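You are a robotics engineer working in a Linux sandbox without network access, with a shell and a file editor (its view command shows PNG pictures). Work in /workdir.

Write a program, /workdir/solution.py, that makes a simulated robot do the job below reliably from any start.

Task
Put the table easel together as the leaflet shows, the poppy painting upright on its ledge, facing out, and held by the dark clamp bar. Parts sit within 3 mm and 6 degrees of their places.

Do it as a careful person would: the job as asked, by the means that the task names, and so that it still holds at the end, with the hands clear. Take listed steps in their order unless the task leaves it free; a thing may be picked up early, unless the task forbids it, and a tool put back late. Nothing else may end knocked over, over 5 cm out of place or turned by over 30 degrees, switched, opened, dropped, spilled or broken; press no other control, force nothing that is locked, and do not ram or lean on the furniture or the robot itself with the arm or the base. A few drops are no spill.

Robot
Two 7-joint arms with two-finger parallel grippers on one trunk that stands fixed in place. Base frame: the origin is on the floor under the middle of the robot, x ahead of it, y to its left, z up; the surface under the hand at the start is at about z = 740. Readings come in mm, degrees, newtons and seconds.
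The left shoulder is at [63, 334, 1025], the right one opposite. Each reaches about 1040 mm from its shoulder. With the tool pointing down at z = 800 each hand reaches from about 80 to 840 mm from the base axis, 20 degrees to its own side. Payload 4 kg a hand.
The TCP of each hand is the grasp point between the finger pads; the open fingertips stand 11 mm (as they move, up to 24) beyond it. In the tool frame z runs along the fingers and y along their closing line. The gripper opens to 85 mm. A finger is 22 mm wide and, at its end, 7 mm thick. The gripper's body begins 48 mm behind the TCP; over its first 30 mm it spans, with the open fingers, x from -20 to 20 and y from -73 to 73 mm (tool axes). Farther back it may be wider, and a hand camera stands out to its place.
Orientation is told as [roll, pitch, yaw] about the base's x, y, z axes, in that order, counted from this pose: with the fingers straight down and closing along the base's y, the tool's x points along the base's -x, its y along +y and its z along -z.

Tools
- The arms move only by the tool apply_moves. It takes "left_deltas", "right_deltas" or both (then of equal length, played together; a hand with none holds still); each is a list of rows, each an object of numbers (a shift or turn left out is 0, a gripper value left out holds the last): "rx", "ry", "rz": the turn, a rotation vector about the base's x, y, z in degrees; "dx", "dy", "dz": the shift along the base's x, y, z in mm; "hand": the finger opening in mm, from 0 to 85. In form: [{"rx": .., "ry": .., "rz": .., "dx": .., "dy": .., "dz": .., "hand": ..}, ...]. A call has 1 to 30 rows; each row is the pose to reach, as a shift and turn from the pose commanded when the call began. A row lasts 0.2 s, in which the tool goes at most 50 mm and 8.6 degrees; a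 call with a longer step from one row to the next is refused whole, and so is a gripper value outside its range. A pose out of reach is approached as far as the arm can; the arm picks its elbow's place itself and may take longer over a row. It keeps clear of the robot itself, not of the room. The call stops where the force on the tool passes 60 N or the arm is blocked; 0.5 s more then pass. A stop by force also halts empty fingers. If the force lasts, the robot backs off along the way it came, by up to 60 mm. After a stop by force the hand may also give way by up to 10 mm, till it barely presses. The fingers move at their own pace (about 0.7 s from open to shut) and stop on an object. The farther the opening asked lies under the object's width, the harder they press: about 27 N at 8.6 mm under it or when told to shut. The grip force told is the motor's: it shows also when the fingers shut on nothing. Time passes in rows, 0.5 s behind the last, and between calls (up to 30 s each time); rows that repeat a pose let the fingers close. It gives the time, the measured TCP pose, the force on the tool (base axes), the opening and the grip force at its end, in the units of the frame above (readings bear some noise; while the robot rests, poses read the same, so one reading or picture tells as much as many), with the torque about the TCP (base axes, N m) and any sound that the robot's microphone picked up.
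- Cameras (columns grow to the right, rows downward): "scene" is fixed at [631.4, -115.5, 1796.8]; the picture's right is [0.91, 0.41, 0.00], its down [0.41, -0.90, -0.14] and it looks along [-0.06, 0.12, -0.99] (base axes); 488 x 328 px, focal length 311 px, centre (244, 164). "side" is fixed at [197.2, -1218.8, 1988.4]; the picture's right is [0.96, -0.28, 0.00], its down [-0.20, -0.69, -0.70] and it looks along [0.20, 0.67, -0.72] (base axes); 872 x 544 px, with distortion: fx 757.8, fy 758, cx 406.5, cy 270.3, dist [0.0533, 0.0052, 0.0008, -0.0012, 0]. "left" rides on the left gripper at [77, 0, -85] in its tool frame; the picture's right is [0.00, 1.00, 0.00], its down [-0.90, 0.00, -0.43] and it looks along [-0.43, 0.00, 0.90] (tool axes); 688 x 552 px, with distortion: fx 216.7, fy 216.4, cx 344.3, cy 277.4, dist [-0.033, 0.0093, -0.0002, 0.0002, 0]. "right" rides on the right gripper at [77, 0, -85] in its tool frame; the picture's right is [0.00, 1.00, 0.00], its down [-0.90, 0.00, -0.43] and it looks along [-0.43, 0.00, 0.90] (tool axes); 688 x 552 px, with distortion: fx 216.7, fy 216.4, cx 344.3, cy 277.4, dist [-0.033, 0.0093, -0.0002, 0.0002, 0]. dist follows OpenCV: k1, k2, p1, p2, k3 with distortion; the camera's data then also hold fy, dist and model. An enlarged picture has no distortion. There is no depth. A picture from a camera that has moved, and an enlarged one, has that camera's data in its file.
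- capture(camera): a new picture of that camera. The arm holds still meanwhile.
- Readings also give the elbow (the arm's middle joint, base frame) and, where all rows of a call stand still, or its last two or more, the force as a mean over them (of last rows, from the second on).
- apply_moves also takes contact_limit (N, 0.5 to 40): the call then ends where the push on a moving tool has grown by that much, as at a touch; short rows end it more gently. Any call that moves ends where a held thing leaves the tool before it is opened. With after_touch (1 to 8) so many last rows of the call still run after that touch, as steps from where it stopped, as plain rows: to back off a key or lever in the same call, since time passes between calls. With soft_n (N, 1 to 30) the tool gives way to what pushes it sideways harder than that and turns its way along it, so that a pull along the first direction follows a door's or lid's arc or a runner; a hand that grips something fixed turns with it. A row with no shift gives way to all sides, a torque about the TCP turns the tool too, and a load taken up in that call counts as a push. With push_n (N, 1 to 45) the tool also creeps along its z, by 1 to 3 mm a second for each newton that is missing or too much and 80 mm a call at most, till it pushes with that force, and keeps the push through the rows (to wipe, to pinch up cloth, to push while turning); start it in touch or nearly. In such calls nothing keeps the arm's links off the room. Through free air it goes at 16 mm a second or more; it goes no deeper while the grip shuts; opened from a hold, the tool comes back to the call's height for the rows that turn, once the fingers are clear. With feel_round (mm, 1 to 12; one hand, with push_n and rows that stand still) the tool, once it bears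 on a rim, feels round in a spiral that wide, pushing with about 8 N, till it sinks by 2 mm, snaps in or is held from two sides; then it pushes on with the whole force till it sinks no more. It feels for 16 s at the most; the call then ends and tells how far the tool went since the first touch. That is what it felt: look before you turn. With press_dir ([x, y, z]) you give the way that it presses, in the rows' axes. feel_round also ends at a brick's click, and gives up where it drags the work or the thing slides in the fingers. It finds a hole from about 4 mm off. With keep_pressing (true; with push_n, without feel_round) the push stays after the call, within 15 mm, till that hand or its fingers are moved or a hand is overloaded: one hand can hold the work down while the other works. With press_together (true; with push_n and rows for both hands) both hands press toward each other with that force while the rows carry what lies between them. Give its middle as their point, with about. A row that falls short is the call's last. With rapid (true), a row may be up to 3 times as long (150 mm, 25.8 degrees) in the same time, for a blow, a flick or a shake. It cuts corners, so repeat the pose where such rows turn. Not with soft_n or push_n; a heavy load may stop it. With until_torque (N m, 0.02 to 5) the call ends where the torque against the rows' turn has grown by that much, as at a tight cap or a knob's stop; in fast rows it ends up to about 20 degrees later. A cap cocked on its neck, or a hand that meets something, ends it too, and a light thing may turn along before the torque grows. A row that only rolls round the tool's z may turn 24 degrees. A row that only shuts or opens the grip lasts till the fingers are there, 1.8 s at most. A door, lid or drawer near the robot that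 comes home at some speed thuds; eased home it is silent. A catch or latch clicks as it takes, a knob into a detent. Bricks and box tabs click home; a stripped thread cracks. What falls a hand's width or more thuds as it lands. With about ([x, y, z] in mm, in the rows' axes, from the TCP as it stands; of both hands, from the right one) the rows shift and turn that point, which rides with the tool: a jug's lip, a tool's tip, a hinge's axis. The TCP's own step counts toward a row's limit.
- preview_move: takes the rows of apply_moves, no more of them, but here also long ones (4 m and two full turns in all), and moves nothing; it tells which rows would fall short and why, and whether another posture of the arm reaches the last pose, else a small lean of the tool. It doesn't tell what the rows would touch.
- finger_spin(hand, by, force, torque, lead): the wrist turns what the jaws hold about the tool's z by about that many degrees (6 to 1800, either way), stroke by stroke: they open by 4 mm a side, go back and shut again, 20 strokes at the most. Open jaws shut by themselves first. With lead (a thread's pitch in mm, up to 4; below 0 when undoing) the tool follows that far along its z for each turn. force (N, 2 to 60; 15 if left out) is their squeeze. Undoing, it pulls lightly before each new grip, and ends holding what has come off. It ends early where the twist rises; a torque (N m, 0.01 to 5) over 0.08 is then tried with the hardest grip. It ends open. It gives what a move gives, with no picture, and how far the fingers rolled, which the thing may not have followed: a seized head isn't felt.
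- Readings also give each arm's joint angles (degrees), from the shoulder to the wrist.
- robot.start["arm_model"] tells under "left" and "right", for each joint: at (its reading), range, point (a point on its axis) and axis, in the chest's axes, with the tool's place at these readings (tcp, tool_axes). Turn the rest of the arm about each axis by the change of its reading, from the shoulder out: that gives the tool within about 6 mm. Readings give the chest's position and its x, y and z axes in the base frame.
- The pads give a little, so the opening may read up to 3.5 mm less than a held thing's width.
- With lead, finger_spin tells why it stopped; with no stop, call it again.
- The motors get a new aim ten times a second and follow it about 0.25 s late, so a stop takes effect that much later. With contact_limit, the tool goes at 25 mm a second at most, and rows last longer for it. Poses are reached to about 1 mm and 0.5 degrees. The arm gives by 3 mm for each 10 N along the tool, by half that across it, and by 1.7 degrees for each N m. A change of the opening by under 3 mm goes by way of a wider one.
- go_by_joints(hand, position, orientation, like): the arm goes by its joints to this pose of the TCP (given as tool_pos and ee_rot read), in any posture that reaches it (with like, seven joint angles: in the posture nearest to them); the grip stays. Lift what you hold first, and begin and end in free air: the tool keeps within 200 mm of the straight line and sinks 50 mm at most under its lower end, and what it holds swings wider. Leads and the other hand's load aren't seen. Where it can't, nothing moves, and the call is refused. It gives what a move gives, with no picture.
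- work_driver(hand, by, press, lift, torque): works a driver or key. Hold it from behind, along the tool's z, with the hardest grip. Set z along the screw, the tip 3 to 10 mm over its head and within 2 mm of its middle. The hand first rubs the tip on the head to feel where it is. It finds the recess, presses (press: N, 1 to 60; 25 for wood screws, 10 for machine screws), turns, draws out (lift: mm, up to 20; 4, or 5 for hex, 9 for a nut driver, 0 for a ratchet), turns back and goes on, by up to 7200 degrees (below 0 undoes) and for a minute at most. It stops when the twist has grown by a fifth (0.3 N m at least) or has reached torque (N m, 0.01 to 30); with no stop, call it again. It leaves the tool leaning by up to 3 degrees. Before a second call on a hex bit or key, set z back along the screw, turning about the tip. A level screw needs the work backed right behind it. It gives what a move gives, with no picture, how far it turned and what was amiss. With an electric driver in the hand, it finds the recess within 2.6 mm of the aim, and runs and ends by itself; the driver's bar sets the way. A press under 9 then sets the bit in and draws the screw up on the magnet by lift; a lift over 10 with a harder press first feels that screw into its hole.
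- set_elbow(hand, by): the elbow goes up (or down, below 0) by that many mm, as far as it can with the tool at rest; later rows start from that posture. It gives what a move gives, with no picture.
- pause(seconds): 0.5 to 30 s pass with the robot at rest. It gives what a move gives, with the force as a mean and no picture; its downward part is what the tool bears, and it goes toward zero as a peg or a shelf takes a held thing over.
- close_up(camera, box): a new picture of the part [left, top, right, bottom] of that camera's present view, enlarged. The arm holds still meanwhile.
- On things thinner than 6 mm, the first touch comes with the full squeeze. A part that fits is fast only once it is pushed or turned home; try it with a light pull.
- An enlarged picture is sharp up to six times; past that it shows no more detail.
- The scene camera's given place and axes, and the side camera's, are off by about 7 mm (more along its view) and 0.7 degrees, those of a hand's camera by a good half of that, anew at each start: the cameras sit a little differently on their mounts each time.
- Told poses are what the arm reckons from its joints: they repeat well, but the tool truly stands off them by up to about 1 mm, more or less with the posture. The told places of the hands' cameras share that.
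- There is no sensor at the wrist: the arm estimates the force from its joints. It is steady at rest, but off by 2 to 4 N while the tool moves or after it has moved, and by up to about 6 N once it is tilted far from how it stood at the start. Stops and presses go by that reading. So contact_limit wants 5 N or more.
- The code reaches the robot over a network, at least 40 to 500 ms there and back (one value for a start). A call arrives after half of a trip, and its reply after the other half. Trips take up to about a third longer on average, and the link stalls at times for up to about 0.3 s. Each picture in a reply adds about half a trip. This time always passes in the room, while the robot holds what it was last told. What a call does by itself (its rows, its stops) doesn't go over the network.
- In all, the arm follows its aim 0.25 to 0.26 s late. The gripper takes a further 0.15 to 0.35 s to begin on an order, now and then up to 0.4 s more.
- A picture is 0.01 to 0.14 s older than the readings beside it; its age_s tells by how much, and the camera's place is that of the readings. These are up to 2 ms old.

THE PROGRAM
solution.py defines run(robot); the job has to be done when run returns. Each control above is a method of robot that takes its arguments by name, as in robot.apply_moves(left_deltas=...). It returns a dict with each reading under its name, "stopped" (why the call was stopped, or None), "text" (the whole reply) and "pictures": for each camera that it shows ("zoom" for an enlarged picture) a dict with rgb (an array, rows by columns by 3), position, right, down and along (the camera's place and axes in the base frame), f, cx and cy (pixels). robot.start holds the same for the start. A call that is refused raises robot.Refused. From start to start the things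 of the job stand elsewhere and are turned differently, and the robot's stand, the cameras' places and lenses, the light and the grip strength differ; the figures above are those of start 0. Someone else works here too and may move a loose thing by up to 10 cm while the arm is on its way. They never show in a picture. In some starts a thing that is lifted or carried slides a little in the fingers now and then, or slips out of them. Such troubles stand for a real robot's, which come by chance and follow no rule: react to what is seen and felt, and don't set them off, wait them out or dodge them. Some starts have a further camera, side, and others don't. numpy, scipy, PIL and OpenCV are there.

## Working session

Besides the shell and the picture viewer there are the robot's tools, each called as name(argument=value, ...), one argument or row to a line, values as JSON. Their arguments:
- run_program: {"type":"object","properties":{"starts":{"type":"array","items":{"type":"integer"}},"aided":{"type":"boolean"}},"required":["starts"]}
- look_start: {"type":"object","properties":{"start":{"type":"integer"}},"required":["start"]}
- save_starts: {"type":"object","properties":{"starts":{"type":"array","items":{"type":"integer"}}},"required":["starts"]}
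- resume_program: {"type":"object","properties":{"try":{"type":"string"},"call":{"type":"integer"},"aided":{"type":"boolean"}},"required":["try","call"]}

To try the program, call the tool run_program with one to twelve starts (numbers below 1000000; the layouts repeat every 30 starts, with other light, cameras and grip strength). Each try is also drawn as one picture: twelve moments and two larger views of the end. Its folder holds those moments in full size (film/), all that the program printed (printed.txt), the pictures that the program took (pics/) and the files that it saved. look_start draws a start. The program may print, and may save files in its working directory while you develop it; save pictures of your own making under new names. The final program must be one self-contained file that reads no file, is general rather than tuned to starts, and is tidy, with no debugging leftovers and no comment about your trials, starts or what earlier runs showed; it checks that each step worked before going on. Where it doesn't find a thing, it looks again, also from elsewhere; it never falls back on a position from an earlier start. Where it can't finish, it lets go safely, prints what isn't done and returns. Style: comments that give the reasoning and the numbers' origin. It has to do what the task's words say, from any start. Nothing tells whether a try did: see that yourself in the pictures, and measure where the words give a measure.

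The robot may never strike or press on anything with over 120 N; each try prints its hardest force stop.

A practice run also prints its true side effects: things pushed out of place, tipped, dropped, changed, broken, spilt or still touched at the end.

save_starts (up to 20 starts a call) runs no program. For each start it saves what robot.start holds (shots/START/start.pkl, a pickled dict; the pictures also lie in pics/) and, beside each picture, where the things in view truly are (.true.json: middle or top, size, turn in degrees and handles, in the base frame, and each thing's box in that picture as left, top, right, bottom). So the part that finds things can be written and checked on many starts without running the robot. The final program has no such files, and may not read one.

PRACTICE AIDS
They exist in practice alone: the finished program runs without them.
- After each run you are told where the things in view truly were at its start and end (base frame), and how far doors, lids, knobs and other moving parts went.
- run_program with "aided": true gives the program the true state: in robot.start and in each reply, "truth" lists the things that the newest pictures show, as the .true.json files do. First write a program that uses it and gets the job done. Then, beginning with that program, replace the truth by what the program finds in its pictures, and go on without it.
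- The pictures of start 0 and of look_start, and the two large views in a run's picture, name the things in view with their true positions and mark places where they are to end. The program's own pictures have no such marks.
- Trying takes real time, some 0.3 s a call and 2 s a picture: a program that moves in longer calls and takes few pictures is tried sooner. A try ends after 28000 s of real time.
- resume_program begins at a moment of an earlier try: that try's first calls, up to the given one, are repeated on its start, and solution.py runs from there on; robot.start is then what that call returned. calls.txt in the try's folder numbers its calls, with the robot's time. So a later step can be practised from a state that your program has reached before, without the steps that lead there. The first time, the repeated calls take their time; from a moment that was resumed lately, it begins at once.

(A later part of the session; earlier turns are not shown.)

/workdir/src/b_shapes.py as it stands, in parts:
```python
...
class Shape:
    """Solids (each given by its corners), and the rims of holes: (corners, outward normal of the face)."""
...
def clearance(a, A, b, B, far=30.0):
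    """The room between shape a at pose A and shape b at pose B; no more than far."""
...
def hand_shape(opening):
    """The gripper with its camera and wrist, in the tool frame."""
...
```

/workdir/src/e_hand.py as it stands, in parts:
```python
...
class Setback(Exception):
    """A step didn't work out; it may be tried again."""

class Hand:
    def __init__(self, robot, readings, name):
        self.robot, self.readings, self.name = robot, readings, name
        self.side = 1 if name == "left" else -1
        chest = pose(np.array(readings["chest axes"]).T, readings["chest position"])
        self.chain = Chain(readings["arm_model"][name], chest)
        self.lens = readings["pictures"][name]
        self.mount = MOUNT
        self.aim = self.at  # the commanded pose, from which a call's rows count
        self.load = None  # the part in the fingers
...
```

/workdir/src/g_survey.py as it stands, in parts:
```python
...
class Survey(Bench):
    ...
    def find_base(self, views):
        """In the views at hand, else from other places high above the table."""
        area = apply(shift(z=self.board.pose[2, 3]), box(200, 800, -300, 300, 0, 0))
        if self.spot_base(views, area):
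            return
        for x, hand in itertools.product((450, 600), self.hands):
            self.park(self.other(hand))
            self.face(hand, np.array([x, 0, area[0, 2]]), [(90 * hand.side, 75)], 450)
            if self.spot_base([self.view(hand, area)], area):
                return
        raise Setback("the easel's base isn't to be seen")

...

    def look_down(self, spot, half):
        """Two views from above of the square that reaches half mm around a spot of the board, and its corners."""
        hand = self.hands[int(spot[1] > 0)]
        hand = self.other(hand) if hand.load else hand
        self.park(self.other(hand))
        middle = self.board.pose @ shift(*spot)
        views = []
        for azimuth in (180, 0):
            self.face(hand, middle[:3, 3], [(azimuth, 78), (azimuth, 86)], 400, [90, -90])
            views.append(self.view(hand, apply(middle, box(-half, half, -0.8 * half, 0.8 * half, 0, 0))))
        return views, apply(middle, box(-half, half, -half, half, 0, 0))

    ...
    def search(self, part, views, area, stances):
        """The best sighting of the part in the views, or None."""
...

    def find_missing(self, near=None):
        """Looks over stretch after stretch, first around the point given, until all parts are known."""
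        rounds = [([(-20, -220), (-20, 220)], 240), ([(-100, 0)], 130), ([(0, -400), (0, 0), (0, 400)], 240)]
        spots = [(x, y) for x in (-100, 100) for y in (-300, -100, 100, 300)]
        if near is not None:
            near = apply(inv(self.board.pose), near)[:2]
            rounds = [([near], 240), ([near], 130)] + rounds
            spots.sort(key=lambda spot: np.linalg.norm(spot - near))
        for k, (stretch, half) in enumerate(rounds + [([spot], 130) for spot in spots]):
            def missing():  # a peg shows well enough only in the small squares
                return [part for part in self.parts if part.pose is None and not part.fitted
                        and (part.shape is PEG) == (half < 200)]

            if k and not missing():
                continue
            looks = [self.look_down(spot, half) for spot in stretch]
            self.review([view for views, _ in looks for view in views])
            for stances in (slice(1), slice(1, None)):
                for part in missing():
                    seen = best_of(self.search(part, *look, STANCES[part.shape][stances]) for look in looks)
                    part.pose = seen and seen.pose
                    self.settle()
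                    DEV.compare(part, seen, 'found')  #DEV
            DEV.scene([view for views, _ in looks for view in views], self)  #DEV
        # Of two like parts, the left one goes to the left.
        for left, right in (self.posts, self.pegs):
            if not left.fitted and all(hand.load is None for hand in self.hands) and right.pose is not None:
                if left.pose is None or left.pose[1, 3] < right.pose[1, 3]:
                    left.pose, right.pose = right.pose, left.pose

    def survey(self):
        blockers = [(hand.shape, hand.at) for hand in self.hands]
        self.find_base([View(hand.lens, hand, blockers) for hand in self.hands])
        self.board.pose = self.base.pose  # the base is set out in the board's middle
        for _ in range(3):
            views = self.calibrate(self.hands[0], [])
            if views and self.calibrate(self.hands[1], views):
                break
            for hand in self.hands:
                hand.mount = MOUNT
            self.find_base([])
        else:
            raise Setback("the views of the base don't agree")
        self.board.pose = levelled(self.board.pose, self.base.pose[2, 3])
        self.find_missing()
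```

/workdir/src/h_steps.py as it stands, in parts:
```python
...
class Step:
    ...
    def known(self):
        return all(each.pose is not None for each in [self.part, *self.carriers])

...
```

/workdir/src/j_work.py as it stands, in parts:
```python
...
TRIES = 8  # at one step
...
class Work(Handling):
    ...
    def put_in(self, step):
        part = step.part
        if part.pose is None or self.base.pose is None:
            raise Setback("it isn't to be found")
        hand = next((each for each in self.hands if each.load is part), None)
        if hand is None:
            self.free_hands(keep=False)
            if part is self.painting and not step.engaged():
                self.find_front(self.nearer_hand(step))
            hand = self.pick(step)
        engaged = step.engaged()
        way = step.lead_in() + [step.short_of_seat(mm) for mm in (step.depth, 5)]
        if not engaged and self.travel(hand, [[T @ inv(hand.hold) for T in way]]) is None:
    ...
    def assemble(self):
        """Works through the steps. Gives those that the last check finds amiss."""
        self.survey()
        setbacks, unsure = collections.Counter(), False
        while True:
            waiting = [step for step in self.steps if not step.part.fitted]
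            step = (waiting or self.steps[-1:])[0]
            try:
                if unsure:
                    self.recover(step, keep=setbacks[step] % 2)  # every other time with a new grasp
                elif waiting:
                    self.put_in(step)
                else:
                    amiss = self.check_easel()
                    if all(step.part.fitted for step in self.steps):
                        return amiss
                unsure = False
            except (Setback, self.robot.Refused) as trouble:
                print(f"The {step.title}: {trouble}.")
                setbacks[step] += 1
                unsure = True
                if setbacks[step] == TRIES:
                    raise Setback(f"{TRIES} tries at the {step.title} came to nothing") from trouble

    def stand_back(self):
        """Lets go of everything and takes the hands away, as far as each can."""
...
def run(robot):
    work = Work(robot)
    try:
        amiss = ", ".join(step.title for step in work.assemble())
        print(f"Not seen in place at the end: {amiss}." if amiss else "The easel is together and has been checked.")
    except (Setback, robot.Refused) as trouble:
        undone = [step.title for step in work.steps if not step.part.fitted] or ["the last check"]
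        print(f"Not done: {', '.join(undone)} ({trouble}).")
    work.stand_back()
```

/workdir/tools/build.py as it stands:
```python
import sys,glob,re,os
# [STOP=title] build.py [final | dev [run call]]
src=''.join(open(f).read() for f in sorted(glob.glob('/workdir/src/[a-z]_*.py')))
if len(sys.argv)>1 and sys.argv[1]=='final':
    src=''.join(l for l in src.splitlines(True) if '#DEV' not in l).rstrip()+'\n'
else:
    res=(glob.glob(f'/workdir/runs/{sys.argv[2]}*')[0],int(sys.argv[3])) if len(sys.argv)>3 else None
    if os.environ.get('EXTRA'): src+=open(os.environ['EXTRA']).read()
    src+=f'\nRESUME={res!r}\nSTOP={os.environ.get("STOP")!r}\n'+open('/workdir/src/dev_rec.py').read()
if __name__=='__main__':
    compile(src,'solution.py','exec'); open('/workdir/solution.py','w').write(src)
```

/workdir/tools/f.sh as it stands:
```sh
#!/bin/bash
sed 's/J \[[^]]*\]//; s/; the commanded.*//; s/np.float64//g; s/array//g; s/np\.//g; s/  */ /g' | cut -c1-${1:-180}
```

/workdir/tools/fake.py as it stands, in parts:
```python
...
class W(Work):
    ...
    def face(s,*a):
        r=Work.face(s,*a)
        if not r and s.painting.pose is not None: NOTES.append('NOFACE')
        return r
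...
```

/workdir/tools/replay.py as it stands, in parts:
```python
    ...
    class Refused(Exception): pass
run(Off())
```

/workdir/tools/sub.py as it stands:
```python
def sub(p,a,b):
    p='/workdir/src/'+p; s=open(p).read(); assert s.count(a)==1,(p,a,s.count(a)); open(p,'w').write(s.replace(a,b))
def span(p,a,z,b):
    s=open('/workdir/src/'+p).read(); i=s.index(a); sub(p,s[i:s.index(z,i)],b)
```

```bash
cd /workdir && cat > /tmp/e.py <<'EOF'
exec(open('/workdir/tools/sub.py').read())
sub('e_hand.py','''class Hand:
''','''class Impasse(Exception):
    """There is no use in trying on."""


class Hand:
''')
sub('g_survey.py','''raise Setback("the easel's base isn't to be seen")''','''raise Impasse("the easel's base isn't to be seen")''')
sub('g_survey.py','''raise Setback("the views of the base don't agree")''','''raise Impasse("the views of the base don't agree")''')
sub('g_survey.py','def look_down(self, spot, half):','def look_down(self, spot, half, sights):')
sub('g_survey.py','''        for azimuth in (180, 0):
            self.face(hand, middle[:3, 3], [(azimuth, 78), (azimuth, 86)], 400, [90, -90])
''','''        for azimuth, elevation in sights:
            self.face(hand, middle[:3, 3], [(azimuth, elevation), (azimuth, elevation + 8)], 400, [90, -90])
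''')
sub('g_survey.py','def find_missing(self, near=None):','def find_missing(self, near=None, sights=((180, 78), (0, 78))):')
sub('g_survey.py','self.look_down(spot, half) for','self.look_down(spot, half, sights) for')
sub('j_work.py','''        if part.pose is None or self.base.pose is None:
            raise Setback("it isn't to be found")
''','''        if not step.known():
            self.find_missing(self.focus, [(90, 62), (-90, 62)])  # from the sides this time
        if not step.known():
            raise Impasse(f"the {step.title if part.pose is None else 'base'} isn't to be found")
''')
sub('j_work.py','raise Setback(f"{TRIES} tries','raise Impasse(f"{TRIES} tries')
span('j_work.py','    except (Setback, robot.Refused) as trouble:\n        undone','    work.stand_back()','''    except (Impasse, Setback, robot.Refused) as trouble:
        undone = [step.title for step in work.steps if not step.part.fitted] or ["the last check"]
        print(f"Not done: {', '.join(undone)} ({trouble}).")
    finally:
    ''')
EOF
python3 /tmp/e.py; tail -14 src/j_work.py; cat tools/fake.py; python3 tools/build.py dev
```

```text
            with contextlib.suppress(Setback, self.robot.Refused):
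                self.park(hand)


def run(robot):
    work = Work(robot)
    try:
        amiss = ", ".join(step.title for step in work.assemble())
        print(f"Not seen in place at the end: {amiss}." if amiss else "The easel is together and has been checked.")
    except (Impasse, Setback, robot.Refused) as trouble:
        undone = [step.title for step in work.steps if not step.part.fitted] or ["the last check"]
        print(f"Not done: {', '.join(undone)} ({trouble}).")
    finally:
        work.stand_back()
# planning-only rehearsal with a kinematic stand-in for the robot: fake.py layouts...
exec(open('/workdir/tools/dev.py').read())
VERB='-v' in sys.argv
if not VERB: log=lambda *a,**k:(NOTES.append(a[0][:7]+':'+str(a[1])[:1]) if a[0] in('posture change','aside') else None)
DEV.compare=lambda *a,**k:None
def rest(shape,c,yaw,B):
    best=None
    pts=shape.cloud-shape.middle
    for rx in np.arange(-8,8.1,1):
        for ry in np.arange(-30,31,2):
            R=turn(z=yaw)@turn(rx,ry,0); p=apply(R,pts)+np.r_[c[:2],0]-B[:3,3]*(1,1,0)
            h=np.full(len(p),-8.0)
            for s in BOARD.solids:
                m=((p[:,:2]>s.min(0)[:2])&(p[:,:2]<s.max(0)[:2])).all(1); h[m]=np.maximum(h[m],s[:,2].max())
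            z=(h-p[:,2]).max()
            if best is None or z<best[0]-1e-6: best=(z,R)
    return shift(c[0],c[1],B[2,3]+best[0])@best[1]@shift(*-shape.middle)
class Fake:
    class Refused(Exception): pass
    def __init__(s,n):
        s.start=pickle.load(open(f'/workdir/shots/{n%30}/start.pkl','rb')); s.t=0; s.calls=0; s.minroom=99; s.maxstrain=0
    def state(s,h,T,q,o=None):
        r={f'{h.name}_tool_pos':T[:3,3],f'{h.name}_ee_rot':Rotation.from_matrix((T@DOWN)[:3,:3]).as_euler('xyz',degrees=True),f'{h.name}_joint angles':q[0],'stopped':None}
        if o is not None:
            w=0
            if o==0:
                for p in s.w.parts[1:]:
                    if p.pose is None: continue
                    ys=np.arange(-42,42.1,.25); pts=np.array([(x,y,z) for x in (-10,-5,0,5,10) for z in (fingertip(h.opening-10)-.3,fingertip(h.opening)-6) for y in ys])
                    m=p.shape.distance(apply(inv(p.pose)@T,pts))<0
                    if m.any(): w=max(w,np.ptp(pts[m,1]))
            r[f'{h.name}_opening']=o or w; r[f'{h.name}_gripper_force']=0 if o else 25
        if VERB: print('  ',h.name[0],T[:3,3].round(),r[f'{h.name}_ee_rot'].round(),q[0].round(),r.get(f'{h.name}_opening',''))
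        return r
    def go(s,kw):
        h=s.w.hands['left_deltas' in kw]; rows=kw[h.name+'_deltas']; q=h.joints; good=True; last=np.zeros(6); st=0
        for r in rows:
            g=np.array([r[k] for k in('dx','dy','dz','rx','ry','rz')]); n=int(1+max(np.linalg.norm((g-last)[:3])/50,np.linalg.norm((g-last)[3:])/9))
            for i in range(1,n+1):
                T=moved(h.aim,last+(g-last)*i/n); q,ok=h.chain.solve(T,q,4); good&=ok[0]; st=max(st,h.chain.strain(q)[0])
            last=g
        return h,T,q,good,rows,st
    def apply_moves(s,**kw):
        h,T,q,good,rows,st=s.go(kw); s.t+=len(rows)*.2+1; s.calls+=1; s.maxstrain=max(s.maxstrain,st)
        if not good: NOTES.append('SHORT')
        return s.state(h,T,q,rows[-1].get('hand'))
    def preview_move(s,**kw): return {'text':'' if s.go(kw)[3] else 'fall short'}
    def go_by_joints(s,hand,position,orientation,like):
        h=s.w.hands[hand=='left']; s.t+=6; NOTES.append('gbj')
        return s.state(h,pose(Rotation.from_euler('xyz',orientation,degrees=True).as_matrix(),position)@DOWN,np.array([like]))
def fit(views,guesses,*a): return [Sighting(g.pose,1.0,500) for g in guesses]
def shows_poppies(*a): return True
class V: hand=None
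class W(Work):
    def view(s,*a): return V
    def find_base(s,v): s.base.pose=s.true[s.base]
    def lose(s,p): s.true[p]=p.pose; Work.lose(s,p)
    def review(s,v): s.board.pose=s.true[s.board]
    def search(s,p,*a): return Sighting(s.true[p],1,500)
    def face(s,*a):
        r=Work.face(s,*a)
        if not r and s.painting.pose is not None: NOTES.append('NOFACE')
        return r
    def steady(s,h):
        r=Work.steady(s,h)
        if not r: NOTES.append('NOSTEADY')
        return r
    def put_in(s,step,**k): NOTES.append('|'+''.join(x[:2] for x in step.title.split())); _put_in(s,step,**k)
    def survey(s): _survey(s)
class R: n=0
DEV.rec=R
for n in [int(a) for a in sys.argv[1:] if a.isdigit()]:
    NOTES=[]; f=Fake(n); w=f.w=W(f); t=truth(n); t0=time.time()
    get=lambda name:[x for x in t if x['name'].endswith(name)][0]
    E=shift(*get('base')['centre'][:2],748); B=shift(-5)@E
    w.true={w.base:E,w.board:B,w.painting:E@shift(40,-240)}
    for k,sd in enumerate((1,-1)):
        w.true[w.posts[k]]=E@shift(-105,125*sd,15)@turn(x=-90*sd); w.true[w.pegs[k]]=E@shift(-110,51*sd,7)@turn(z=90-90*sd)
    for p in (w.ledge,w.clamp,w.rail):
        x=get(p.name); w.true[p]=rest(p.shape,np.array(x['centre']),x['yaw']+90,B)
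    if os.environ.get('TWEAK'): exec(os.environ['TWEAK'])
    try: w.assemble(); res='ok'
    except Setback as e: res=f'FAIL {e}'
    except Exception: traceback.print_exc(); res='CRASH'
    w.stand_back()
    print(n,res,f't={f.t:.0f} calls={f.calls} strain={f.maxstrain:.1f} cpu={time.time()-t0:.0f}',' '.join(NOTES),flush=True)
```

run_program(
  starts=[15,16,17,18,19,20,21,22],
  aided=true,
)

```text
start 15: the program ran to its end; ended at 811 s after 452 calls; force stops 0; side effects: none; picture: runs/031_start15/film.png
truly, at the start (base frame, mm): easel post middle [320.0, 219.0, 763.0], turned 95.0 degrees; easel peg middle [315.0, 16.0, 755.0], turned -164.0 degrees; easel post middle [320.0, -289.0, 763.0], turned 86.0 degrees; easel peg middle [315.0, -86.0, 755.0], turned -164.0 degrees; easel ledge middle [378.0, 262.0, 770.0], turned -93.0 degrees; poppy painting middle [465.0, -275.0, 808.0], turned -90.0 degrees; dark clamp bar middle [472.0, 239.0, 763.0], turned 89.0 degrees; easel top rail middle [380.0, -285.0, 763.0], turned -90.0 degrees; easel base middle [425.0, -35.0, 767.0], turned -90.0 degrees; table easel drawing board middle [420.0, -35.0, 751.0], turned -90.0 degrees; table easel leaflet middle [688.0, -150.0, 873.0], turned -89.0 degrees
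truly, at the end (base frame, mm): easel post middle [424.0, 27.0, 881.0], turned 90.0 degrees; easel peg middle [425.0, 35.0, 813.0], turned 12.0 degrees; easel post middle [423.0, -93.0, 881.0], turned 90.0 degrees; easel peg middle [425.0, -102.0, 813.0], turned 167.0 degrees; easel ledge middle [409.0, -33.0, 834.0], turned -90.0 degrees; poppy painting middle [398.0, -32.0, 893.0], turned -90.0 degrees; dark clamp bar middle [416.0, -33.0, 960.0], turned -90.0 degrees; easel top rail middle [422.0, -33.0, 999.0], turned 90.0 degrees; table easel leaflet middle [688.0, -150.0, 873.0], turned -89.0 degrees
The left post: it had to be set aside first.
The right peg: it has slid too far in the fingers.
The right peg: there is no way to its place.
The right peg: it no longer lies where it was seen.
The ledge: it slipped out of the fingers.
The easel is together and has been checked.
cpu 166 real 1310

start 16: the program ran to its end; ended at 916 s after 353 calls; force stops 0; side effects: none; picture: runs/031_start16/film.png
truly, at the start (base frame, mm): easel post middle [320.0, 319.0, 763.0], turned 81.0 degrees; easel peg middle [315.0, 116.0, 755.0], turned -164.0 degrees; easel post middle [320.0, -189.0, 763.0], turned 98.0 degrees; easel peg middle [315.0, 14.0, 755.0], turned -164.0 degrees; easel ledge middle [392.0, 320.0, 770.0], turned -90.0 degrees; poppy painting middle [465.0, -175.0, 808.0], turned -90.0 degrees; dark clamp bar middle [560.0, 355.0, 760.0], turned 166.0 degrees; easel top rail middle [512.0, -183.0, 755.0], turned -98.0 degrees; easel base middle [425.0, 65.0, 767.0], turned -90.0 degrees; table easel drawing board middle [420.0, 65.0, 751.0], turned -90.0 degrees; table easel leaflet middle [743.0, 73.0, 873.0], turned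 -89.0 degrees
truly, at the end (base frame, mm): easel post middle [426.0, 125.0, 881.0], turned 90.0 degrees; easel peg middle [426.0, 132.0, 814.0], turned 14.0 degrees; easel post middle [425.0, 5.0, 881.0], turned 90.0 degrees; easel peg middle [392.0, 0.0, 755.0], turned 177.0 degrees; easel ledge middle [393.0, 320.0, 770.0], turned -90.0 degrees; poppy painting middle [465.0, -175.0, 808.0], turned -90.0 degrees; dark clamp bar middle [560.0, 355.0, 759.0], turned 166.0 degrees; easel top rail middle [512.0, -183.0, 755.0], turned -97.0 degrees
The right peg: it has slid too far in the fingers.
The right peg: the right arm fell short.
The right peg: the right arm fell short.
The right peg: the right arm fell short.
The right peg: the right arm fell short.
The right peg: the right arm fell short.
The right peg: the right arm fell short.
The right peg: the right arm fell short.
Not done: right peg, ledge, painting, clamp bar, top rail (8 tries at the right peg came to nothing).
cpu 360 real 1574

start 17: the program ran to its end; ended at 877 s after 442 calls; force stops 0; side effects: none; picture: runs/031_start17/film.png
truly, at the start (base frame, mm): easel post middle [470.0, 269.0, 763.0], turned 86.0 degrees; easel peg middle [465.0, 66.0, 755.0], turned -164.0 degrees; easel post middle [470.0, -239.0, 763.0], turned 93.0 degrees; easel peg middle [465.0, -36.0, 755.0], turned -164.0 degrees; easel ledge middle [542.0, 270.0, 770.0], turned -90.0 degrees; poppy painting middle [615.0, -225.0, 808.0], turned -90.0 degrees; dark clamp bar middle [698.0, 306.0, 759.0], turned -158.0 degrees; easel top rail middle [533.0, -282.0, 762.0], turned 105.0 degrees; easel base middle [575.0, 15.0, 767.0], turned -90.0 degrees; table easel drawing board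 middle [570.0, 15.0, 751.0], turned -90.0 degrees; table easel leaflet middle [865.0, -60.0, 873.0], turned -82.0 degrees
truly, at the end (base frame, mm): easel post middle [573.0, 75.0, 881.0], turned 90.0 degrees; easel peg middle [575.0, 83.0, 813.0], turned 165.0 degrees; easel post middle [573.0, -45.0, 881.0], turned 90.0 degrees; easel peg middle [574.0, -53.0, 813.0], turned 14.0 degrees; easel ledge middle [558.0, 15.0, 834.0], turned -90.0 degrees; poppy painting middle [547.0, 16.0, 893.0], turned -90.0 degrees; dark clamp bar middle [566.0, 15.0, 960.0], turned -90.0 degrees; easel top rail middle [529.0, -281.0, 762.0], turned 104.0 degrees
 top rail: it slipped out of the fingers.
The top rail: the fingers met something on their way.
The top rail: the fingers met something on their way.
The top rail: the fingers met something on their way.
The top rail: the fingers met something on their way.
The top rail: the fingers met something on their way.
The top rail: the fingers met something on their way.
The top rail: the fingers met something on their way.
Not done: top rail (8 tries at the top rail came to nothing).
cpu 176 real 1416

start 18: the program ran to its end; ended at 608 s after 357 calls; force stops 0; side effects: none; picture: runs/031_start18/film.png
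truly, at the start (base frame, mm): easel post middle [370.0, 319.0, 763.0], turned 88.0 degrees; easel peg middle [365.0, 116.0, 755.0], turned -164.0 degrees; easel post middle [370.0, -189.0, 763.0], turned 92.0 degrees; easel peg middle [365.0, 14.0, 755.0], turned -164.0 degrees; easel ledge middle [442.0, 320.0, 770.0], turned -90.0 degrees; poppy painting middle [515.0, -175.0, 808.0], turned -90.0 degrees; dark clamp bar middle [563.0, 371.0, 763.0], turned 67.0 degrees; easel top rail middle [478.0, -157.0, 755.0], turned 93.0 degrees; easel base middle [475.0, 65.0, 767.0], turned -90.0 degrees; table easel drawing board middle [470.0, 65.0, 751.0], turned -90.0 degrees
truly, at the end (base frame, mm): easel post middle [473.0, 125.0, 881.0], turned 90.0 degrees; easel peg middle [474.0, 132.0, 813.0], turned 12.0 degrees; easel post middle [473.0, 4.0, 881.0], turned 90.0 degrees; easel peg middle [474.0, -4.0, 813.0], turned 166.0 degrees; easel ledge middle [458.0, 65.0, 833.0], turned -90.0 degrees; poppy painting middle [447.0, 64.0, 893.0], turned -90.0 degrees; dark clamp bar middle [466.0, 64.0, 960.0], turned -90.0 degrees; easel top rail middle [478.0, -157.0, 755.0], turned 93.0 degrees
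The top rail: there is no way to take it.
The top rail: there is no way to take it.
The top rail: there is no way to take it.
The top rail: there is no way to take it.
The top rail: there is no way to take it.
The top rail: there is no way to take it.
The top rail: there is no way to take it.
The top rail: there is no way to take it.
Not done: top rail (8 tries at the top rail came to nothing).
cpu 147 real 1052

start 19: the program ran to its end; ended at 646 s after 355 calls; force stops 0; side effects: none; picture: runs/031_start19/film.png
truly, at the start (base frame, mm): easel post middle [470.0, 219.0, 763.0], turned 86.0 degrees; easel peg middle [465.0, 16.0, 755.0], turned -164.0 degrees; easel post middle [470.0, -289.0, 763.0], turned 93.0 degrees; easel peg middle [465.0, -86.0, 755.0], turned -164.0 degrees; easel ledge middle [542.0, 220.0, 770.0], turned -90.0 degrees; poppy painting middle [615.0, -275.0, 808.0], turned -90.0 degrees; dark clamp bar middle [696.0, 172.0, 759.0], turned 94.0 degrees; easel top rail middle [550.0, -267.0, 763.0], turned -91.0 degrees; easel base middle [575.0, -35.0, 767.0], turned -90.0 degrees; table easel drawing board middle [570.0, -35.0, 751.0], turned -90.0 degrees
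truly, at the end (base frame, mm): easel post middle [575.0, 25.0, 881.0], turned 90.0 degrees; easel peg middle [576.0, 33.0, 813.0], turned 166.0 degrees; easel post middle [575.0, -95.0, 881.0], turned 90.0 degrees; easel peg middle [576.0, -104.0, 813.0], turned 14.0 degrees; easel ledge middle [560.0, -36.0, 834.0], turned -90.0 degrees; poppy painting middle [549.0, -36.0, 893.0], turned -90.0 degrees; dark clamp bar middle [567.0, -35.0, 960.0], turned -90.0 degrees; easel top rail middle [573.0, -35.0, 999.0], turned 90.0 degrees
The easel is together and has been checked.
cpu 118 real 1063

start 20: the program ran to its end; ended at 703 s after 371 calls; force stops 0; side effects: none; picture: runs/031_start20/film.png
truly, at the start (base frame, mm): easel post middle [470.0, 269.0, 763.0], turned 82.0 degrees; easel peg middle [465.0, 66.0, 755.0], turned -164.0 degrees; easel post middle [470.0, -239.0, 763.0], turned 97.0 degrees; easel peg middle [465.0, -36.0, 755.0], turned -164.0 degrees; easel ledge middle [542.0, 270.0, 770.0], turned -90.0 degrees; poppy painting middle [615.0, -225.0, 808.0], turned -90.0 degrees; dark clamp bar middle [691.0, 347.0, 759.0], turned 104.0 degrees; easel top rail middle [678.0, -211.0, 755.0], turned -68.0 degrees; easel base middle [575.0, 15.0, 767.0], turned -90.0 degrees; table easel drawing board middle [570.0, 15.0, 751.0], turned -90.0 degrees
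truly, at the end (base frame, mm): easel post middle [574.0, 76.0, 881.0], turned 90.0 degrees; easel peg middle [575.0, 85.0, 813.0], turned 166.0 degrees; easel post middle [573.0, -44.0, 881.0], turned 90.0 degrees; easel peg middle [574.0, -53.0, 813.0], turned 14.0 degrees; easel ledge middle [559.0, 15.0, 834.0], turned -90.0 degrees; poppy painting middle [548.0, 16.0, 893.0], turned -90.0 degrees; dark clamp bar middle [566.0, 16.0, 960.0], turned -91.0 degrees; easel top rail middle [572.0, 16.0, 999.0], turned -91.0 degrees
The right peg: there is no way to take it.
The clamp bar: it slipped out of the fingers.
The easel is together and has been checked.
cpu 147 real 1205

start 21: the program ran to its end; ended at 600 s after 353 calls; force stops 0; side effects: none; picture: runs/031_start21/film.png
truly, at the start (base frame, mm): easel post middle [370.0, 269.0, 763.0], turned 86.0 degrees; easel peg middle [365.0, 66.0, 755.0], turned -164.0 degrees; easel post middle [370.0, -239.0, 763.0], turned 94.0 degrees; easel peg middle [365.0, -36.0, 755.0], turned -164.0 degrees; easel ledge middle [442.0, 270.0, 770.0], turned -90.0 degrees; poppy painting middle [515.0, -225.0, 808.0], turned -90.0 degrees; dark clamp bar middle [597.0, 314.0, 759.0], turned 42.0 degrees; easel top rail middle [447.0, -205.0, 761.0], turned -80.0 degrees; easel base middle [475.0, 15.0, 767.0], turned -90.0 degrees; table easel drawing board middle [470.0, 15.0, 751.0], turned -90.0 degrees; table easel leaflet middle [789.0, -3.0, 873.0], turned -81.0 degrees
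truly, at the end (base frame, mm): easel post middle [474.0, 75.0, 881.0], turned 90.0 degrees; easel peg middle [475.0, 83.0, 813.0], turned 11.0 degrees; easel post middle [473.0, -45.0, 881.0], turned 90.0 degrees; easel peg middle [474.0, -54.0, 813.0], turned 167.0 degrees; easel ledge middle [458.0, 15.0, 833.0], turned -90.0 degrees; poppy painting middle [447.0, 15.0, 893.0], turned -90.0 degrees; dark clamp bar middle [466.0, 15.0, 960.0], turned -90.0 degrees; easel top rail middle [471.0, 15.0, 999.0], turned 90.0 degrees
The easel is together and has been checked.
cpu 118 real 1047

start 22: the program ran to its end; ended at 847 s after 477 calls; force stops 0; side effects: none; picture: runs/031_start22/film.png
truly, at the start (base frame, mm): easel post middle [370.0, 269.0, 763.0], turned 80.0 degrees; easel peg middle [365.0, 66.0, 755.0], turned -164.0 degrees; easel post middle [370.0, -239.0, 763.0], turned 99.0 degrees; easel peg middle [365.0, -36.0, 755.0], turned -164.0 degrees; easel ledge middle [489.0, 353.0, 769.0], turned -100.0 degrees; poppy painting middle [515.0, -225.0, 808.0], turned -90.0 degrees; dark clamp bar middle [601.0, 234.0, 759.0], turned 101.0 degrees; easel top rail middle [430.0, -235.0, 763.0], turned -90.0 degrees; easel base middle [475.0, 15.0, 767.0], turned -90.0 degrees; table easel drawing board middle [470.0, 15.0, 751.0], turned -90.0 degrees; table easel leaflet middle [770.0, -49.0, 873.0], turned -89.0 degrees
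truly, at the end (base frame, mm): easel post middle [473.0, 74.0, 881.0], turned 90.0 degrees; easel peg middle [475.0, 82.0, 813.0], turned 11.0 degrees; easel post middle [473.0, -46.0, 881.0], turned 90.0 degrees; easel peg middle [474.0, -55.0, 813.0], turned 168.0 degrees; easel ledge middle [458.0, 14.0, 834.0], turned -90.0 degrees; poppy painting middle [448.0, 14.0, 893.0], turned -90.0 degrees; dark clamp bar middle [466.0, 14.0, 960.0], turned -90.0 degrees; easel top rail middle [472.0, 13.0, 999.0], turned 89.0 degrees
The left post: it slipped out of the fingers.
The right peg: it has slid too far in the fingers.
The right peg: there is no way to its place.
The right peg: it has slid too far in the fingers.
The right peg: there is no way to its place.
The easel is together and has been checked.
cpu 169 real 1409
```

```bash
cd /workdir && f=runs/031_start16/dev.txt; n=$(grep -n "grasp right peg" $f | head -1 | cut -d: -f1); sed -n "$n,$((n+60))p" $f | grep -v "cand\|review\|^board" | bash tools/f.sh 200 | head -48
```

```text
grasp right peg 2 4 0
pick peg [315.32 14.33 753.65] [-38.93 -0.18 175.52] (1.0, 94) err [ 0.32 0.33 -1.35]
 #182 t=396.9 r apply [314.9, -13.7, 820.1] [0.1, -12.9, 89.6] F [0.6, 0.0, -0.4] o 28.3 0.1 
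 #183 t=399.7 r apply [315.0, -3.3, 776.5] [0.1, -12.9, 89.6] F [1.3, -0.6, -0.8] o 28.3 0.2 {'contact_limit': 10}
 #184 t=401.6 r apply [314.9, -3.4, 776.4] [0.1, -12.9, 89.6] F [1.3, -0.5, -1.4] o 14.0 38.3 
 #185 t=404.0 r apply [315.3, -3.2, 821.6] [0.1, -12.9, 89.6] F [2.3, -0.2, -1.3] o 14.0 37.2 
 #187 t=411.1 r apply [432.8, -50.3, 834.1] [25.7, -11.1, 83.7] F [2.2, 0.0, 0.2] o 14.0 37.7 
 #189 t=415.5 l apply [503.9, 166.0, 830.8] [-0.2, -14.6, 179.6] F [1.0, -2.3, 0.0] o 45.2 0.1 
 #190 t=418.7 l apply [490.4, 166.5, 782.3] [-0.2, -14.6, 179.6] F [1.0, -0.9, -1.2] o 45.2 0.0 {'contact_limit': 10}
 #191 t=420.7 l apply [490.5, 167.3, 782.5] [-0.2, -14.6, 179.6] F [-0.1, 0.7, -0.9] o 22.1 37.4 
 moved [ 0.14 1.01 0.02 -0.06 -0.04 0.11] base [425.76 67.44 766.29] [-0.06 -0.04 -0.64] (1.0, 176) err [-0.24 2.44 -0.71]
 moved [ 0.18 0.81 0.31 0.01 -0.1 -0.41] post [424.79 7.19 880.58] [ 0.01 -0.1 -1.16] (0.99, 169) err [-0.21 2.19 -0.42]
 moved [-0.66 -0.49 -0.4 -3.97 -0. 0.9 ] peg [422.26 -30.7 812.01] [ -1.16 -11.59 -178.69] (0.94, 163) err [-0.74 2.3 -0.99]
 rel [ -2.51 -30.92 -1.57 -7.43 0.92 2.09]
The right peg: it has slid too far in the fingers.
 #195 t=423.8 l apply [490.6, 166.4, 782.3] [-0.2, -14.6, 179.5] F [-0.1, -2.1, -2.3] o 32.5 0.0 
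 #196 t=426.2 l apply [506.7, 166.4, 840.6] [-0.1, -14.6, 179.5] F [-0.8, 0.4, -2.3] o 32.5 0.1 
 #198 t=432.9 r apply [443.8, -403.9, 1086.9] [0.3, 0.2, 134.6] F [2.3, 2.6, -1.2] o 14.0 37.7 
 #200 t=440.4 l apply [384.9, 241.0, 1028.5] [0.0, -54.9, -80.2] F [1.0, -0.8, -2.0] o 32.5 0.0 
 #203 t=445.8 l apply [331.6, 115.9, 1089.3] [0.0, -29.8, -30.0] F [-0.3, 0.0, -2.8] o 32.5 0.1 
 moved [-0.28 -0.09 0.09 -0.08 -0.03 0.07] base [427.18 64.84 766.36] [-0.08 -0.03 -0.83] (0.94, 842) err [ 1.18 0.84 -0.64]
 moved [-0.33 -0.16 0.59 0.06 -0.22 0.82] post [427.6 124.6 880.86] [ 0.06 -0.21 -0.08] (0.93, 357) err [ 1.6 0.6 -0.14]
 moved [-0.19 -0.55 0.84 -0.03 -0.18 0.45] post [425.93 4.42 881.11] [-0.03 -0.18 -0.45] (0.97, 384) err [0.93 0.42 0.11]
 moved [-0.18 -0.27 0.19 0.14 0.08 0.84] peg [427.99 132.06 813.21] [-2.97 -1.66 1.81] (0.94, 133) err [ 1.99 0.06 -0.79]
CHECK [('left post', True_, True, 0.6, 0.6), ('right post', True_, True, 0.7, 0.9), ('left peg', True_, True, 0.4, 0.8)]
 #206 t=454.9 l apply [338.1, 51.5, 1056.7] [-1.5, 1.8, 106.8] F [-0.1, 1.0, -1.9] o 32.5 0.0 
 #207 t=456.9 l apply [338.6, 46.4, 1054.0] [-0.4, 0.3, 90.1] F [0.3, 0.6, -1.6] o 32.5 0.0 
 #210 t=460.4 l apply [505.0, 46.6, 1053.8] [-0.1, 0.2, 90.0] F [-1.3, 0.6, -1.4] o 32.5 0.0 
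found top rail NOT FOUND
found top rail NOT FOUND
 #213 t=475.4 l apply [313.6, -77.6, 1053.8] [-0.1, 0.3, 90.1] F [0.8, -0.5, 0.2] o 32.5 0.0 
 #216 t=478.6 l apply [424.8, -77.3, 1061.2] [-0.2, 0.3, 90.1] F [-0.1, 1.4, -0.3] o 32.5 0.1 
 #219 t=483.3 l apply [315.2, 362.9, 1053.8] [-0.1, 0.2, 90.1] F [1.4, 1.8, -3.0] o 32.5 0.0 
 #222 t=487.2 l apply [481.1, 363.1, 1054.1] [-0.4, 0.1, 90.0] F [-1.5, -0.2, -1.3] o 32.5 0.1 
found top rail NOT FOUND
```

```bash
cd /workdir && for s in 15 22; do f=runs/031_start$s/dev.txt; grep -B6 "slid too far" $f | bash tools/f.sh 170; done; grep -A3 "^pick peg" runs/031_start*/dev.txt | grep "pick peg" | bash tools/f.sh | cut -c10-
```

```text
 #185 t=350.3 l apply [488.7, 66.6, 783.7] [-0.6, -15.1, -179.9] F [0.3, -1.5, -0.5] o 44.7 0.1 {'contact_limit': 10}
 #186 t=352.1 l apply [488.6, 66.3, 783.7] [-0.5, -15.1, -180.0] F [0.4, -2.3, -1.0] o 22.1 20.1 
 moved [ 0.27 0.87 0.01 -0.13 0.09 0.5 ] base [424.78 -34.22 767.73] [-0.13 0.09 0.21] (0.97, 149) err [-0.22 0.78 0.73]
 moved [ 0.94 0.74 0.45 -0.17 -0.18 -0.68] post [424.71 -94.02 882.17] [-0.17 -0.18 -0.97] (0.99, 141) err [-0.29 0.98 1.17]
 moved [-0.36 -0.52 -0.08 -0.05 0.26 0.07] peg [ 422.28 -133.38 815.03] [ -0.79 -4.31 -179.05] (0.97, 134) err [0.28 0.62 1.03]
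 rel [ -2.52 -32.17 -0.15 -2.59 0.71 1.86]
The right peg: it has slid too far in the fingers.
 #183 t=343.1 l apply [538.6, 114.9, 781.9] [-0.4, -15.2, -180.0] F [0.3, -1.4, 0.6] o 45.2 0.0 {'contact_limit': 10}
 #184 t=344.6 l apply [538.8, 115.9, 782.7] [-0.2, -15.0, -179.9] F [1.0, 0.1, 0.2] o 22.0 28.6 
 moved [-0.77 0.39 -0. -0.12 0.19 0.45] base [474.27 14.85 766.8 ] [-0.12 0.19 0.37] (0.91, 136) err [ 0.27 -0.15 -0.2 ]
 moved [-0.33 0.2 0.4 -0.06 0.06 -0.57] post [474.7 -45.24 881.2 ] [-0.06 0.06 -0.64] (0.99, 126) err [ 0.7 -0.24 0.2 ]
 moved [-0.2 -0.21 -0.22 -0.43 0.21 0.64] peg [473.18 -85.1 813.31] [ -0.66 -6.44 -177.58] (0.97, 126) err [ 0.18 -0.1 0.31]
 rel [ -1.37 -32.79 -0.9 -4.09 0.39 2.95]
The right peg: it has slid too far in the fingers.
--
 #238 t=442.2 l apply [537.8, 115.3, 782.1] [-0.2, -15.3, -179.9] F [-0.2, -1.4, 0.5] o 44.7 0.1 {'contact_limit': 10}
 #239 t=443.9 l apply [537.9, 115.3, 782.3] [-0.1, -15.3, -179.9] F [-0.2, -0.8, 0.2] o 22.0 28.4 
 moved [-0.71 0.69 0.02 -0.09 0.11 0.32] base [473.78 14.33 766.82] [-0.09 0.11 0.44] (0.95, 123) err [-0.22 -0.67 -0.18]
 moved [-0.33 0.55 0.45 -0.09 0.1 -0.64] post [474.47 -45.63 881.25] [-0.09 0.1 -0.51] (0.98, 126) err [0.47 0.37 0.25]
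 moved [-0.31 -0.39 -0.27 -0.39 0.33 0.99] peg [472.83 -86.26 811.35] [ -1.05 -7.86 -177.14] (0.96, 137) err [-0.17 -0.26 0.35]
 rel [ -1.47 -33.52 -2.91 -4.99 0.61 3.2 ]
The right peg: it has slid too far in the fingers.
start15/dev.txt:pick peg [314.92 15.67 755.25] [ -0.32 -24.98 0.11] (1.0, 93) err [-0.08 -0.33 0.25]
start15/dev.txt:pick peg [315.34 -85.97 755.56] [-38.93 -0.18 175.58] (1.0, 92) err [0.34 0.03 0.56]
start15/dev.txt:pick peg [312.39 -87.59 756.56] [-0.14 24.99 -1.12] (0.51, 93) err [-2.61 -1.59 1.56]
start15/dev.txt:pick peg [315.46 -85.13 755.35] [ 38.84 0.5 -175.2 ] (1.0, 93) err [0.46 0.87 0.35]
start16/dev.txt:pick peg [314.22 116.7 754.04] [ -0.23 -25. -0.11] (1.0, 92) err [-0.78 0.7 -0.96]
start16/dev.txt:pick peg [315.32 14.33 753.65] [-38.93 -0.18 175.52] (1.0, 94) err [ 0.32 0.33 -1.35]
start17/dev.txt:pick peg [464.84 65.6 755.41] [-0.26 25. -0.06] (0.99, 94) err [-0.16 -0.4 0.41]
start17/dev.txt:pick peg [465.24 -34.84 755.28] [ -38.94 0.49 -175.6 ] (1.0, 93) err [0.24 1.16 0.28]
start18/dev.txt:pick peg [363.96 115.36 755.13] [ -0.32 -24.99 0.02] (1.0, 93) err [-1.04 -0.64 0.13]
start18/dev.txt:pick peg [363.72 14.21 755.33] [-38.91 -0.34 175.51] (1.0, 93) err [-1.28 0.21 0.33]
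start19/dev.txt:pick peg [464.9 15.59 755.09] [-0.36 25.01 -0.14] (1.0, 94) err [-0.1 -0.41 0.09]
start19/dev.txt:pick peg [464.75 -85.46 754.79] [ -38.88 0.59 -175.56] (0.99, 93) err [-0.25 0.54 -0.21]
start20/dev.txt:pick peg [464.85 65.63 755.57] [-0.07 25.01 -0.18] (1.0, 93) err [-0.15 -0.37 0.57]
start20/dev.txt:pick peg [464.93 -34.22 755.7 ] [ -38.94 0.77 -175.73] (1.0, 93) err [-0.07 1.78 0.7 ]
start21/dev.txt:pick peg [364.51 65.86 755.43] [ -0.13 -25.01 0.1 ] (0.99, 92) err [-0.49 -0.14 0.43]
start21/dev.txt:pick peg [365.26 -34.68 755.62] [-38.92 -0.45 175.57] (1.0, 93) err [0.26 1.32 0.62]
start22/dev.txt:pick peg [365.46 65.3 754.16] [ -0.55 -25. 0.13] (1.0, 93) err [ 0.46 -0.7 -0.84]
start22/dev.txt:pick peg [365.45 -36.1 754.66] [-38.94 -0.32 175.62] (1.0, 93) err [ 0.45 -0.1 -0.34]
start22/dev.txt:pick peg [365.74 -36.12 754.5 ] [-38.91 0.05 175.55] (1.0, 93) err [ 0.74 -0.12 -0.5 ]
start22/dev.txt:pick peg [365.8 -35.94 754.41] [ 38.93 0.02 -175.62] (1.0, 93) err [ 0.8 0.06 -0.59]
```

```bash
cd /workdir && f=runs/031_start16/dev.txt; grep -n "rail" $f | head -24 | bash tools/f.sh 150; grep -B4 "fell short" $f | bash tools/f.sh 230 | head -16; cat > /tmp/dbg.py <<'EOF'
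_fr=finger_room
def finger_room(obstacles, opening, *poses):
    r=_fr(obstacles,opening,*poses)
    if sys._getframe(1).f_code.co_name=='put_in':
        print('ROOM',[(k,round(_fr([o],opening,*poses),1)) for k,o in enumerate(obstacles) if _fr([o],opening,*poses)<4],[round(_fr(obstacles,opening,T),1) for T in poses])
        for k,o in enumerate(obstacles):
            if _fr([o],opening,*poses)<1: print('   solids',[(j,round(clearance(Shape([s]),poses[-1],*o),1)) for j,s in enumerate(hand_shape(opening).solids) if clearance(Shape([s]),poses[-1],*o)<4])
    return r
EOF
sed -i 's|^run(Off())|if os.environ.get("PATCH"): exec(open(os.environ["PATCH"]).read())\nrun(Off())|' tools/replay.py; export OMP_NUM_THREADS=1; for s in 15 22; do PATCH=/tmp/dbg.py timeout 25 python3 -u tools/replay.py 031_start$s from=180 | grep "ROOM\|solids" | head -2| bash tools/f.sh; done
```

```text
67: cand top rail [ 195.43 -265.38 729.64] 0.39 440 -19.2
68: cand top rail [ 195.43 -265.38 729.64] 0.39 440 -19.2
69: cand top rail [ 208.59 -236.12 774.84] 0.34 440 25.4
70: cand top rail [ 208.59 -236.12 774.84] 0.34 440 25.4
71: cand top rail [653.64 201.37 740.95] 0.34 434 -11.1
72: cand top rail [653.64 201.37 740.95] 0.34 434 -11.1
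73: cand top rail [650.65 191.5 746.32] 0.32 428 -5.3
74: cand top rail [650.65 191.5 746.32] 0.32 428 -5.3
75:found top rail NOT FOUND
76: cand top rail [655.44 8.73 750.02] 0.44 368 -3.4
77: cand top rail [187.02 -1.2 772.41] 0.34 357 20.0
78: cand top rail [187.02 -1.2 772.41] 0.34 357 20.0
79: cand top rail [187.09 -8.61 772.62] 0.34 373 20.2
80: cand top rail [624.17 200.37 754.87] 0.23 440 1.6
81: cand top rail [624.17 200.37 754.87] 0.23 440 1.6
82: cand top rail [624.76 178.35 754.45] 0.22 440 1.0
83: cand top rail [624.76 178.35 754.45] 0.22 440 1.0
84:found top rail NOT FOUND
121: cand top rail [ 169.21 -308.08 731.64] 0.28 434 -18.1
122: cand top rail [ 169.21 -308.08 731.64] 0.28 434 -18.1
123: cand top rail [ 169.18 -314.68 731.65] 0.28 434 -18.0
124: cand top rail [ 169.18 -314.68 731.65] 0.28 434 -18.0
125: cand top rail [167.66 -96.7 730.78] 0.29 440 -18.7
126: cand top rail [167.66 -96.7 730.78] 0.29 440 -18.7
 cand top rail [227. 348.57 765.48] 0.38 408 7.8
 cand top rail [227. 348.57 765.48] 0.38 408 7.8
found top rail NOT FOUND
 #239 t=552.6 r apply [436.9, -60.2, 846.8] [23.4, -17.9, 82.9] F [0.9, -1.8, 28.0] o 14.0 37.6 
The right peg: the right arm fell short.
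 #241 t=555.4 l apply [441.2, 404.7, 1087.6] [-0.1, 0.3, 89.9] F [0.8, 1.1, -0.2] o 32.5 0.0 
 #242 t=557.6 l apply [441.7, 404.6, 1087.9] [-0.1, 0.3, 89.9] F [0.6, -0.3, -0.7] o 85.3 0.0 
 #243 t=567.2 l go_by [442.1, 404.5, 1087.6] [0.1, 0.0, -135.3] F [0.1, 0.3, -0.4] o 85.3 0.1 
 #245 t=574.0 r apply [312.0, -9.6, 808.3] [1.5, -20.7, 91.0] F [2.1, -0.8, 1.9] o 14.0 37.7 
The right peg: the right arm fell short.
--
 cand top rail [645.61 179.61 747.09] 0.55 242 -6.9
 cand top rail [645.82 187.56 747.21] 0.61 242 -8.3
found top rail [645.69 196.93 754.04] [-1.75 58.92 -0.22] (0.69, 236) err [133.69 379.93 -0.96]
 #267 t=649.6 r apply [436.5, -58.4, 846.2] [23.4, -18.1, 83.3] F [0.5, -2.3, 23.9] o 14.0 38.3 
The right peg: the right arm fell short.
ROOM [(5, (-3.6))] [(-3.6), (-0.2), (-0.3)]
 solids [(10, (-0.7))]
ROOM [(5, (-3.2))] [(-3.2), (-0.6), (-0.6)]
 solids [(10, (-0.6))]
```

```bash
cd /workdir && cat runs/0[0-3]*/dev.txt | grep "^   #" | sed 's/.*J \[[^]]*\]//; s/{[^}]*}//; s/[0-9.-]\+/N/g' | sort | uniq -c | sort -rn | head -20 | cut -c1-330; cat runs/03[01]*/dev.txt | grep "^found" | grep -v NOT | python3 -c "
import sys,re
import numpy as np
rows=[]
for l in sys.stdin:
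    m=re.search(r'found (.*?) \[.*\(([\d.]+), (\d+)\) err \[(.*)\]',l)
    if m: rows.append((float(m[2]),int(m[3]),m[1],round(float(np.linalg.norm([float(x) for x in m[4].split()])),1)))
print(len(rows),sorted(rows)[:30])"
```

```text
   5335  
     59   stopped in row N (right hand): the force on the tool changed by as much as was asked; the commanded pose now lies on the row's line, as far along as the tool got
     59   stopped in row N (left hand): the force on the tool changed by as much as was asked; the commanded pose now lies on the row's line, as far along as the tool got
     42   
     13   stopped in row N (right hand): the held thing left the tool; the commanded pose is now the measured one
     12   right hand out of reach, approached as far as the arm can: row N (row N: joint N, N at its end (N is at the shoulder); short by N mm and N degrees)
      6   stopped in row N (left hand): the held thing left the tool; the commanded pose is now the measured one
      4   heard: thud stopped in row N (right hand): the held thing left the tool; the commanded pose is now the measured one
      2   left hand out of reach, approached as far as the arm can: row N (row N: joint N at its end (N is at the shoulder); short by N mm and N degrees)
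      1   stopped in row N (left hand): the force on the tool changed by as much as was asked; the commanded pose now lies on the row's line, as far along as the tool got stopped in row N (left hand): the force on the tool changed by as much as was asked; the commanded pose now lies on the row's line, as far along as the tool go
      1   heard: thud
149 [(0.68, 188, 'peg', 211.1), (0.69, 236, 'top rail', 402.8), (0.7, 199, 'peg', 229.7), (0.72, 195, 'peg', 228.6), (0.74, 183, 'peg', 206.7), (0.75, 441, 'base', 3.0), (0.76, 182, 'peg', 208.6), (0.76, 183, 'peg', 207.6), (0.77, 183, 'peg', 207.1), (0.8, 196, 'peg', 281.9), (0.81, 160, 'peg', 3.6), (0.88, 446, 'painting', 1.1), (0.88, 911, 'ledge', 1.0), (0.89, 396, 'painting', 0.8), (0.89, 488, 'post', 1.2), (0.89, 911, 'ledge', 1.5), (0.89, 911, 'ledge', 2.1), (0.9, 146, 'peg', 4.0), (0.9, 165, 'peg', 3.2), (0.9, 182, 'peg', 1.1), (0.9, 182, 'peg', 1.7), (0.9, 488, 'post', 0.8), (0.9, 717, 'ledge', 1.2), (0.91, 184, 'peg', 1.7), (0.91, 186, 'peg', 1.4), (0.91, 447, 'painting', 1.6), (0.91, 911, 'ledge', 1.0), (0.91, 911, 'ledge', 1.4), (0.92, 440, 'top rail', 1.3), (0.92, 492, 'post', 1.2)]
```

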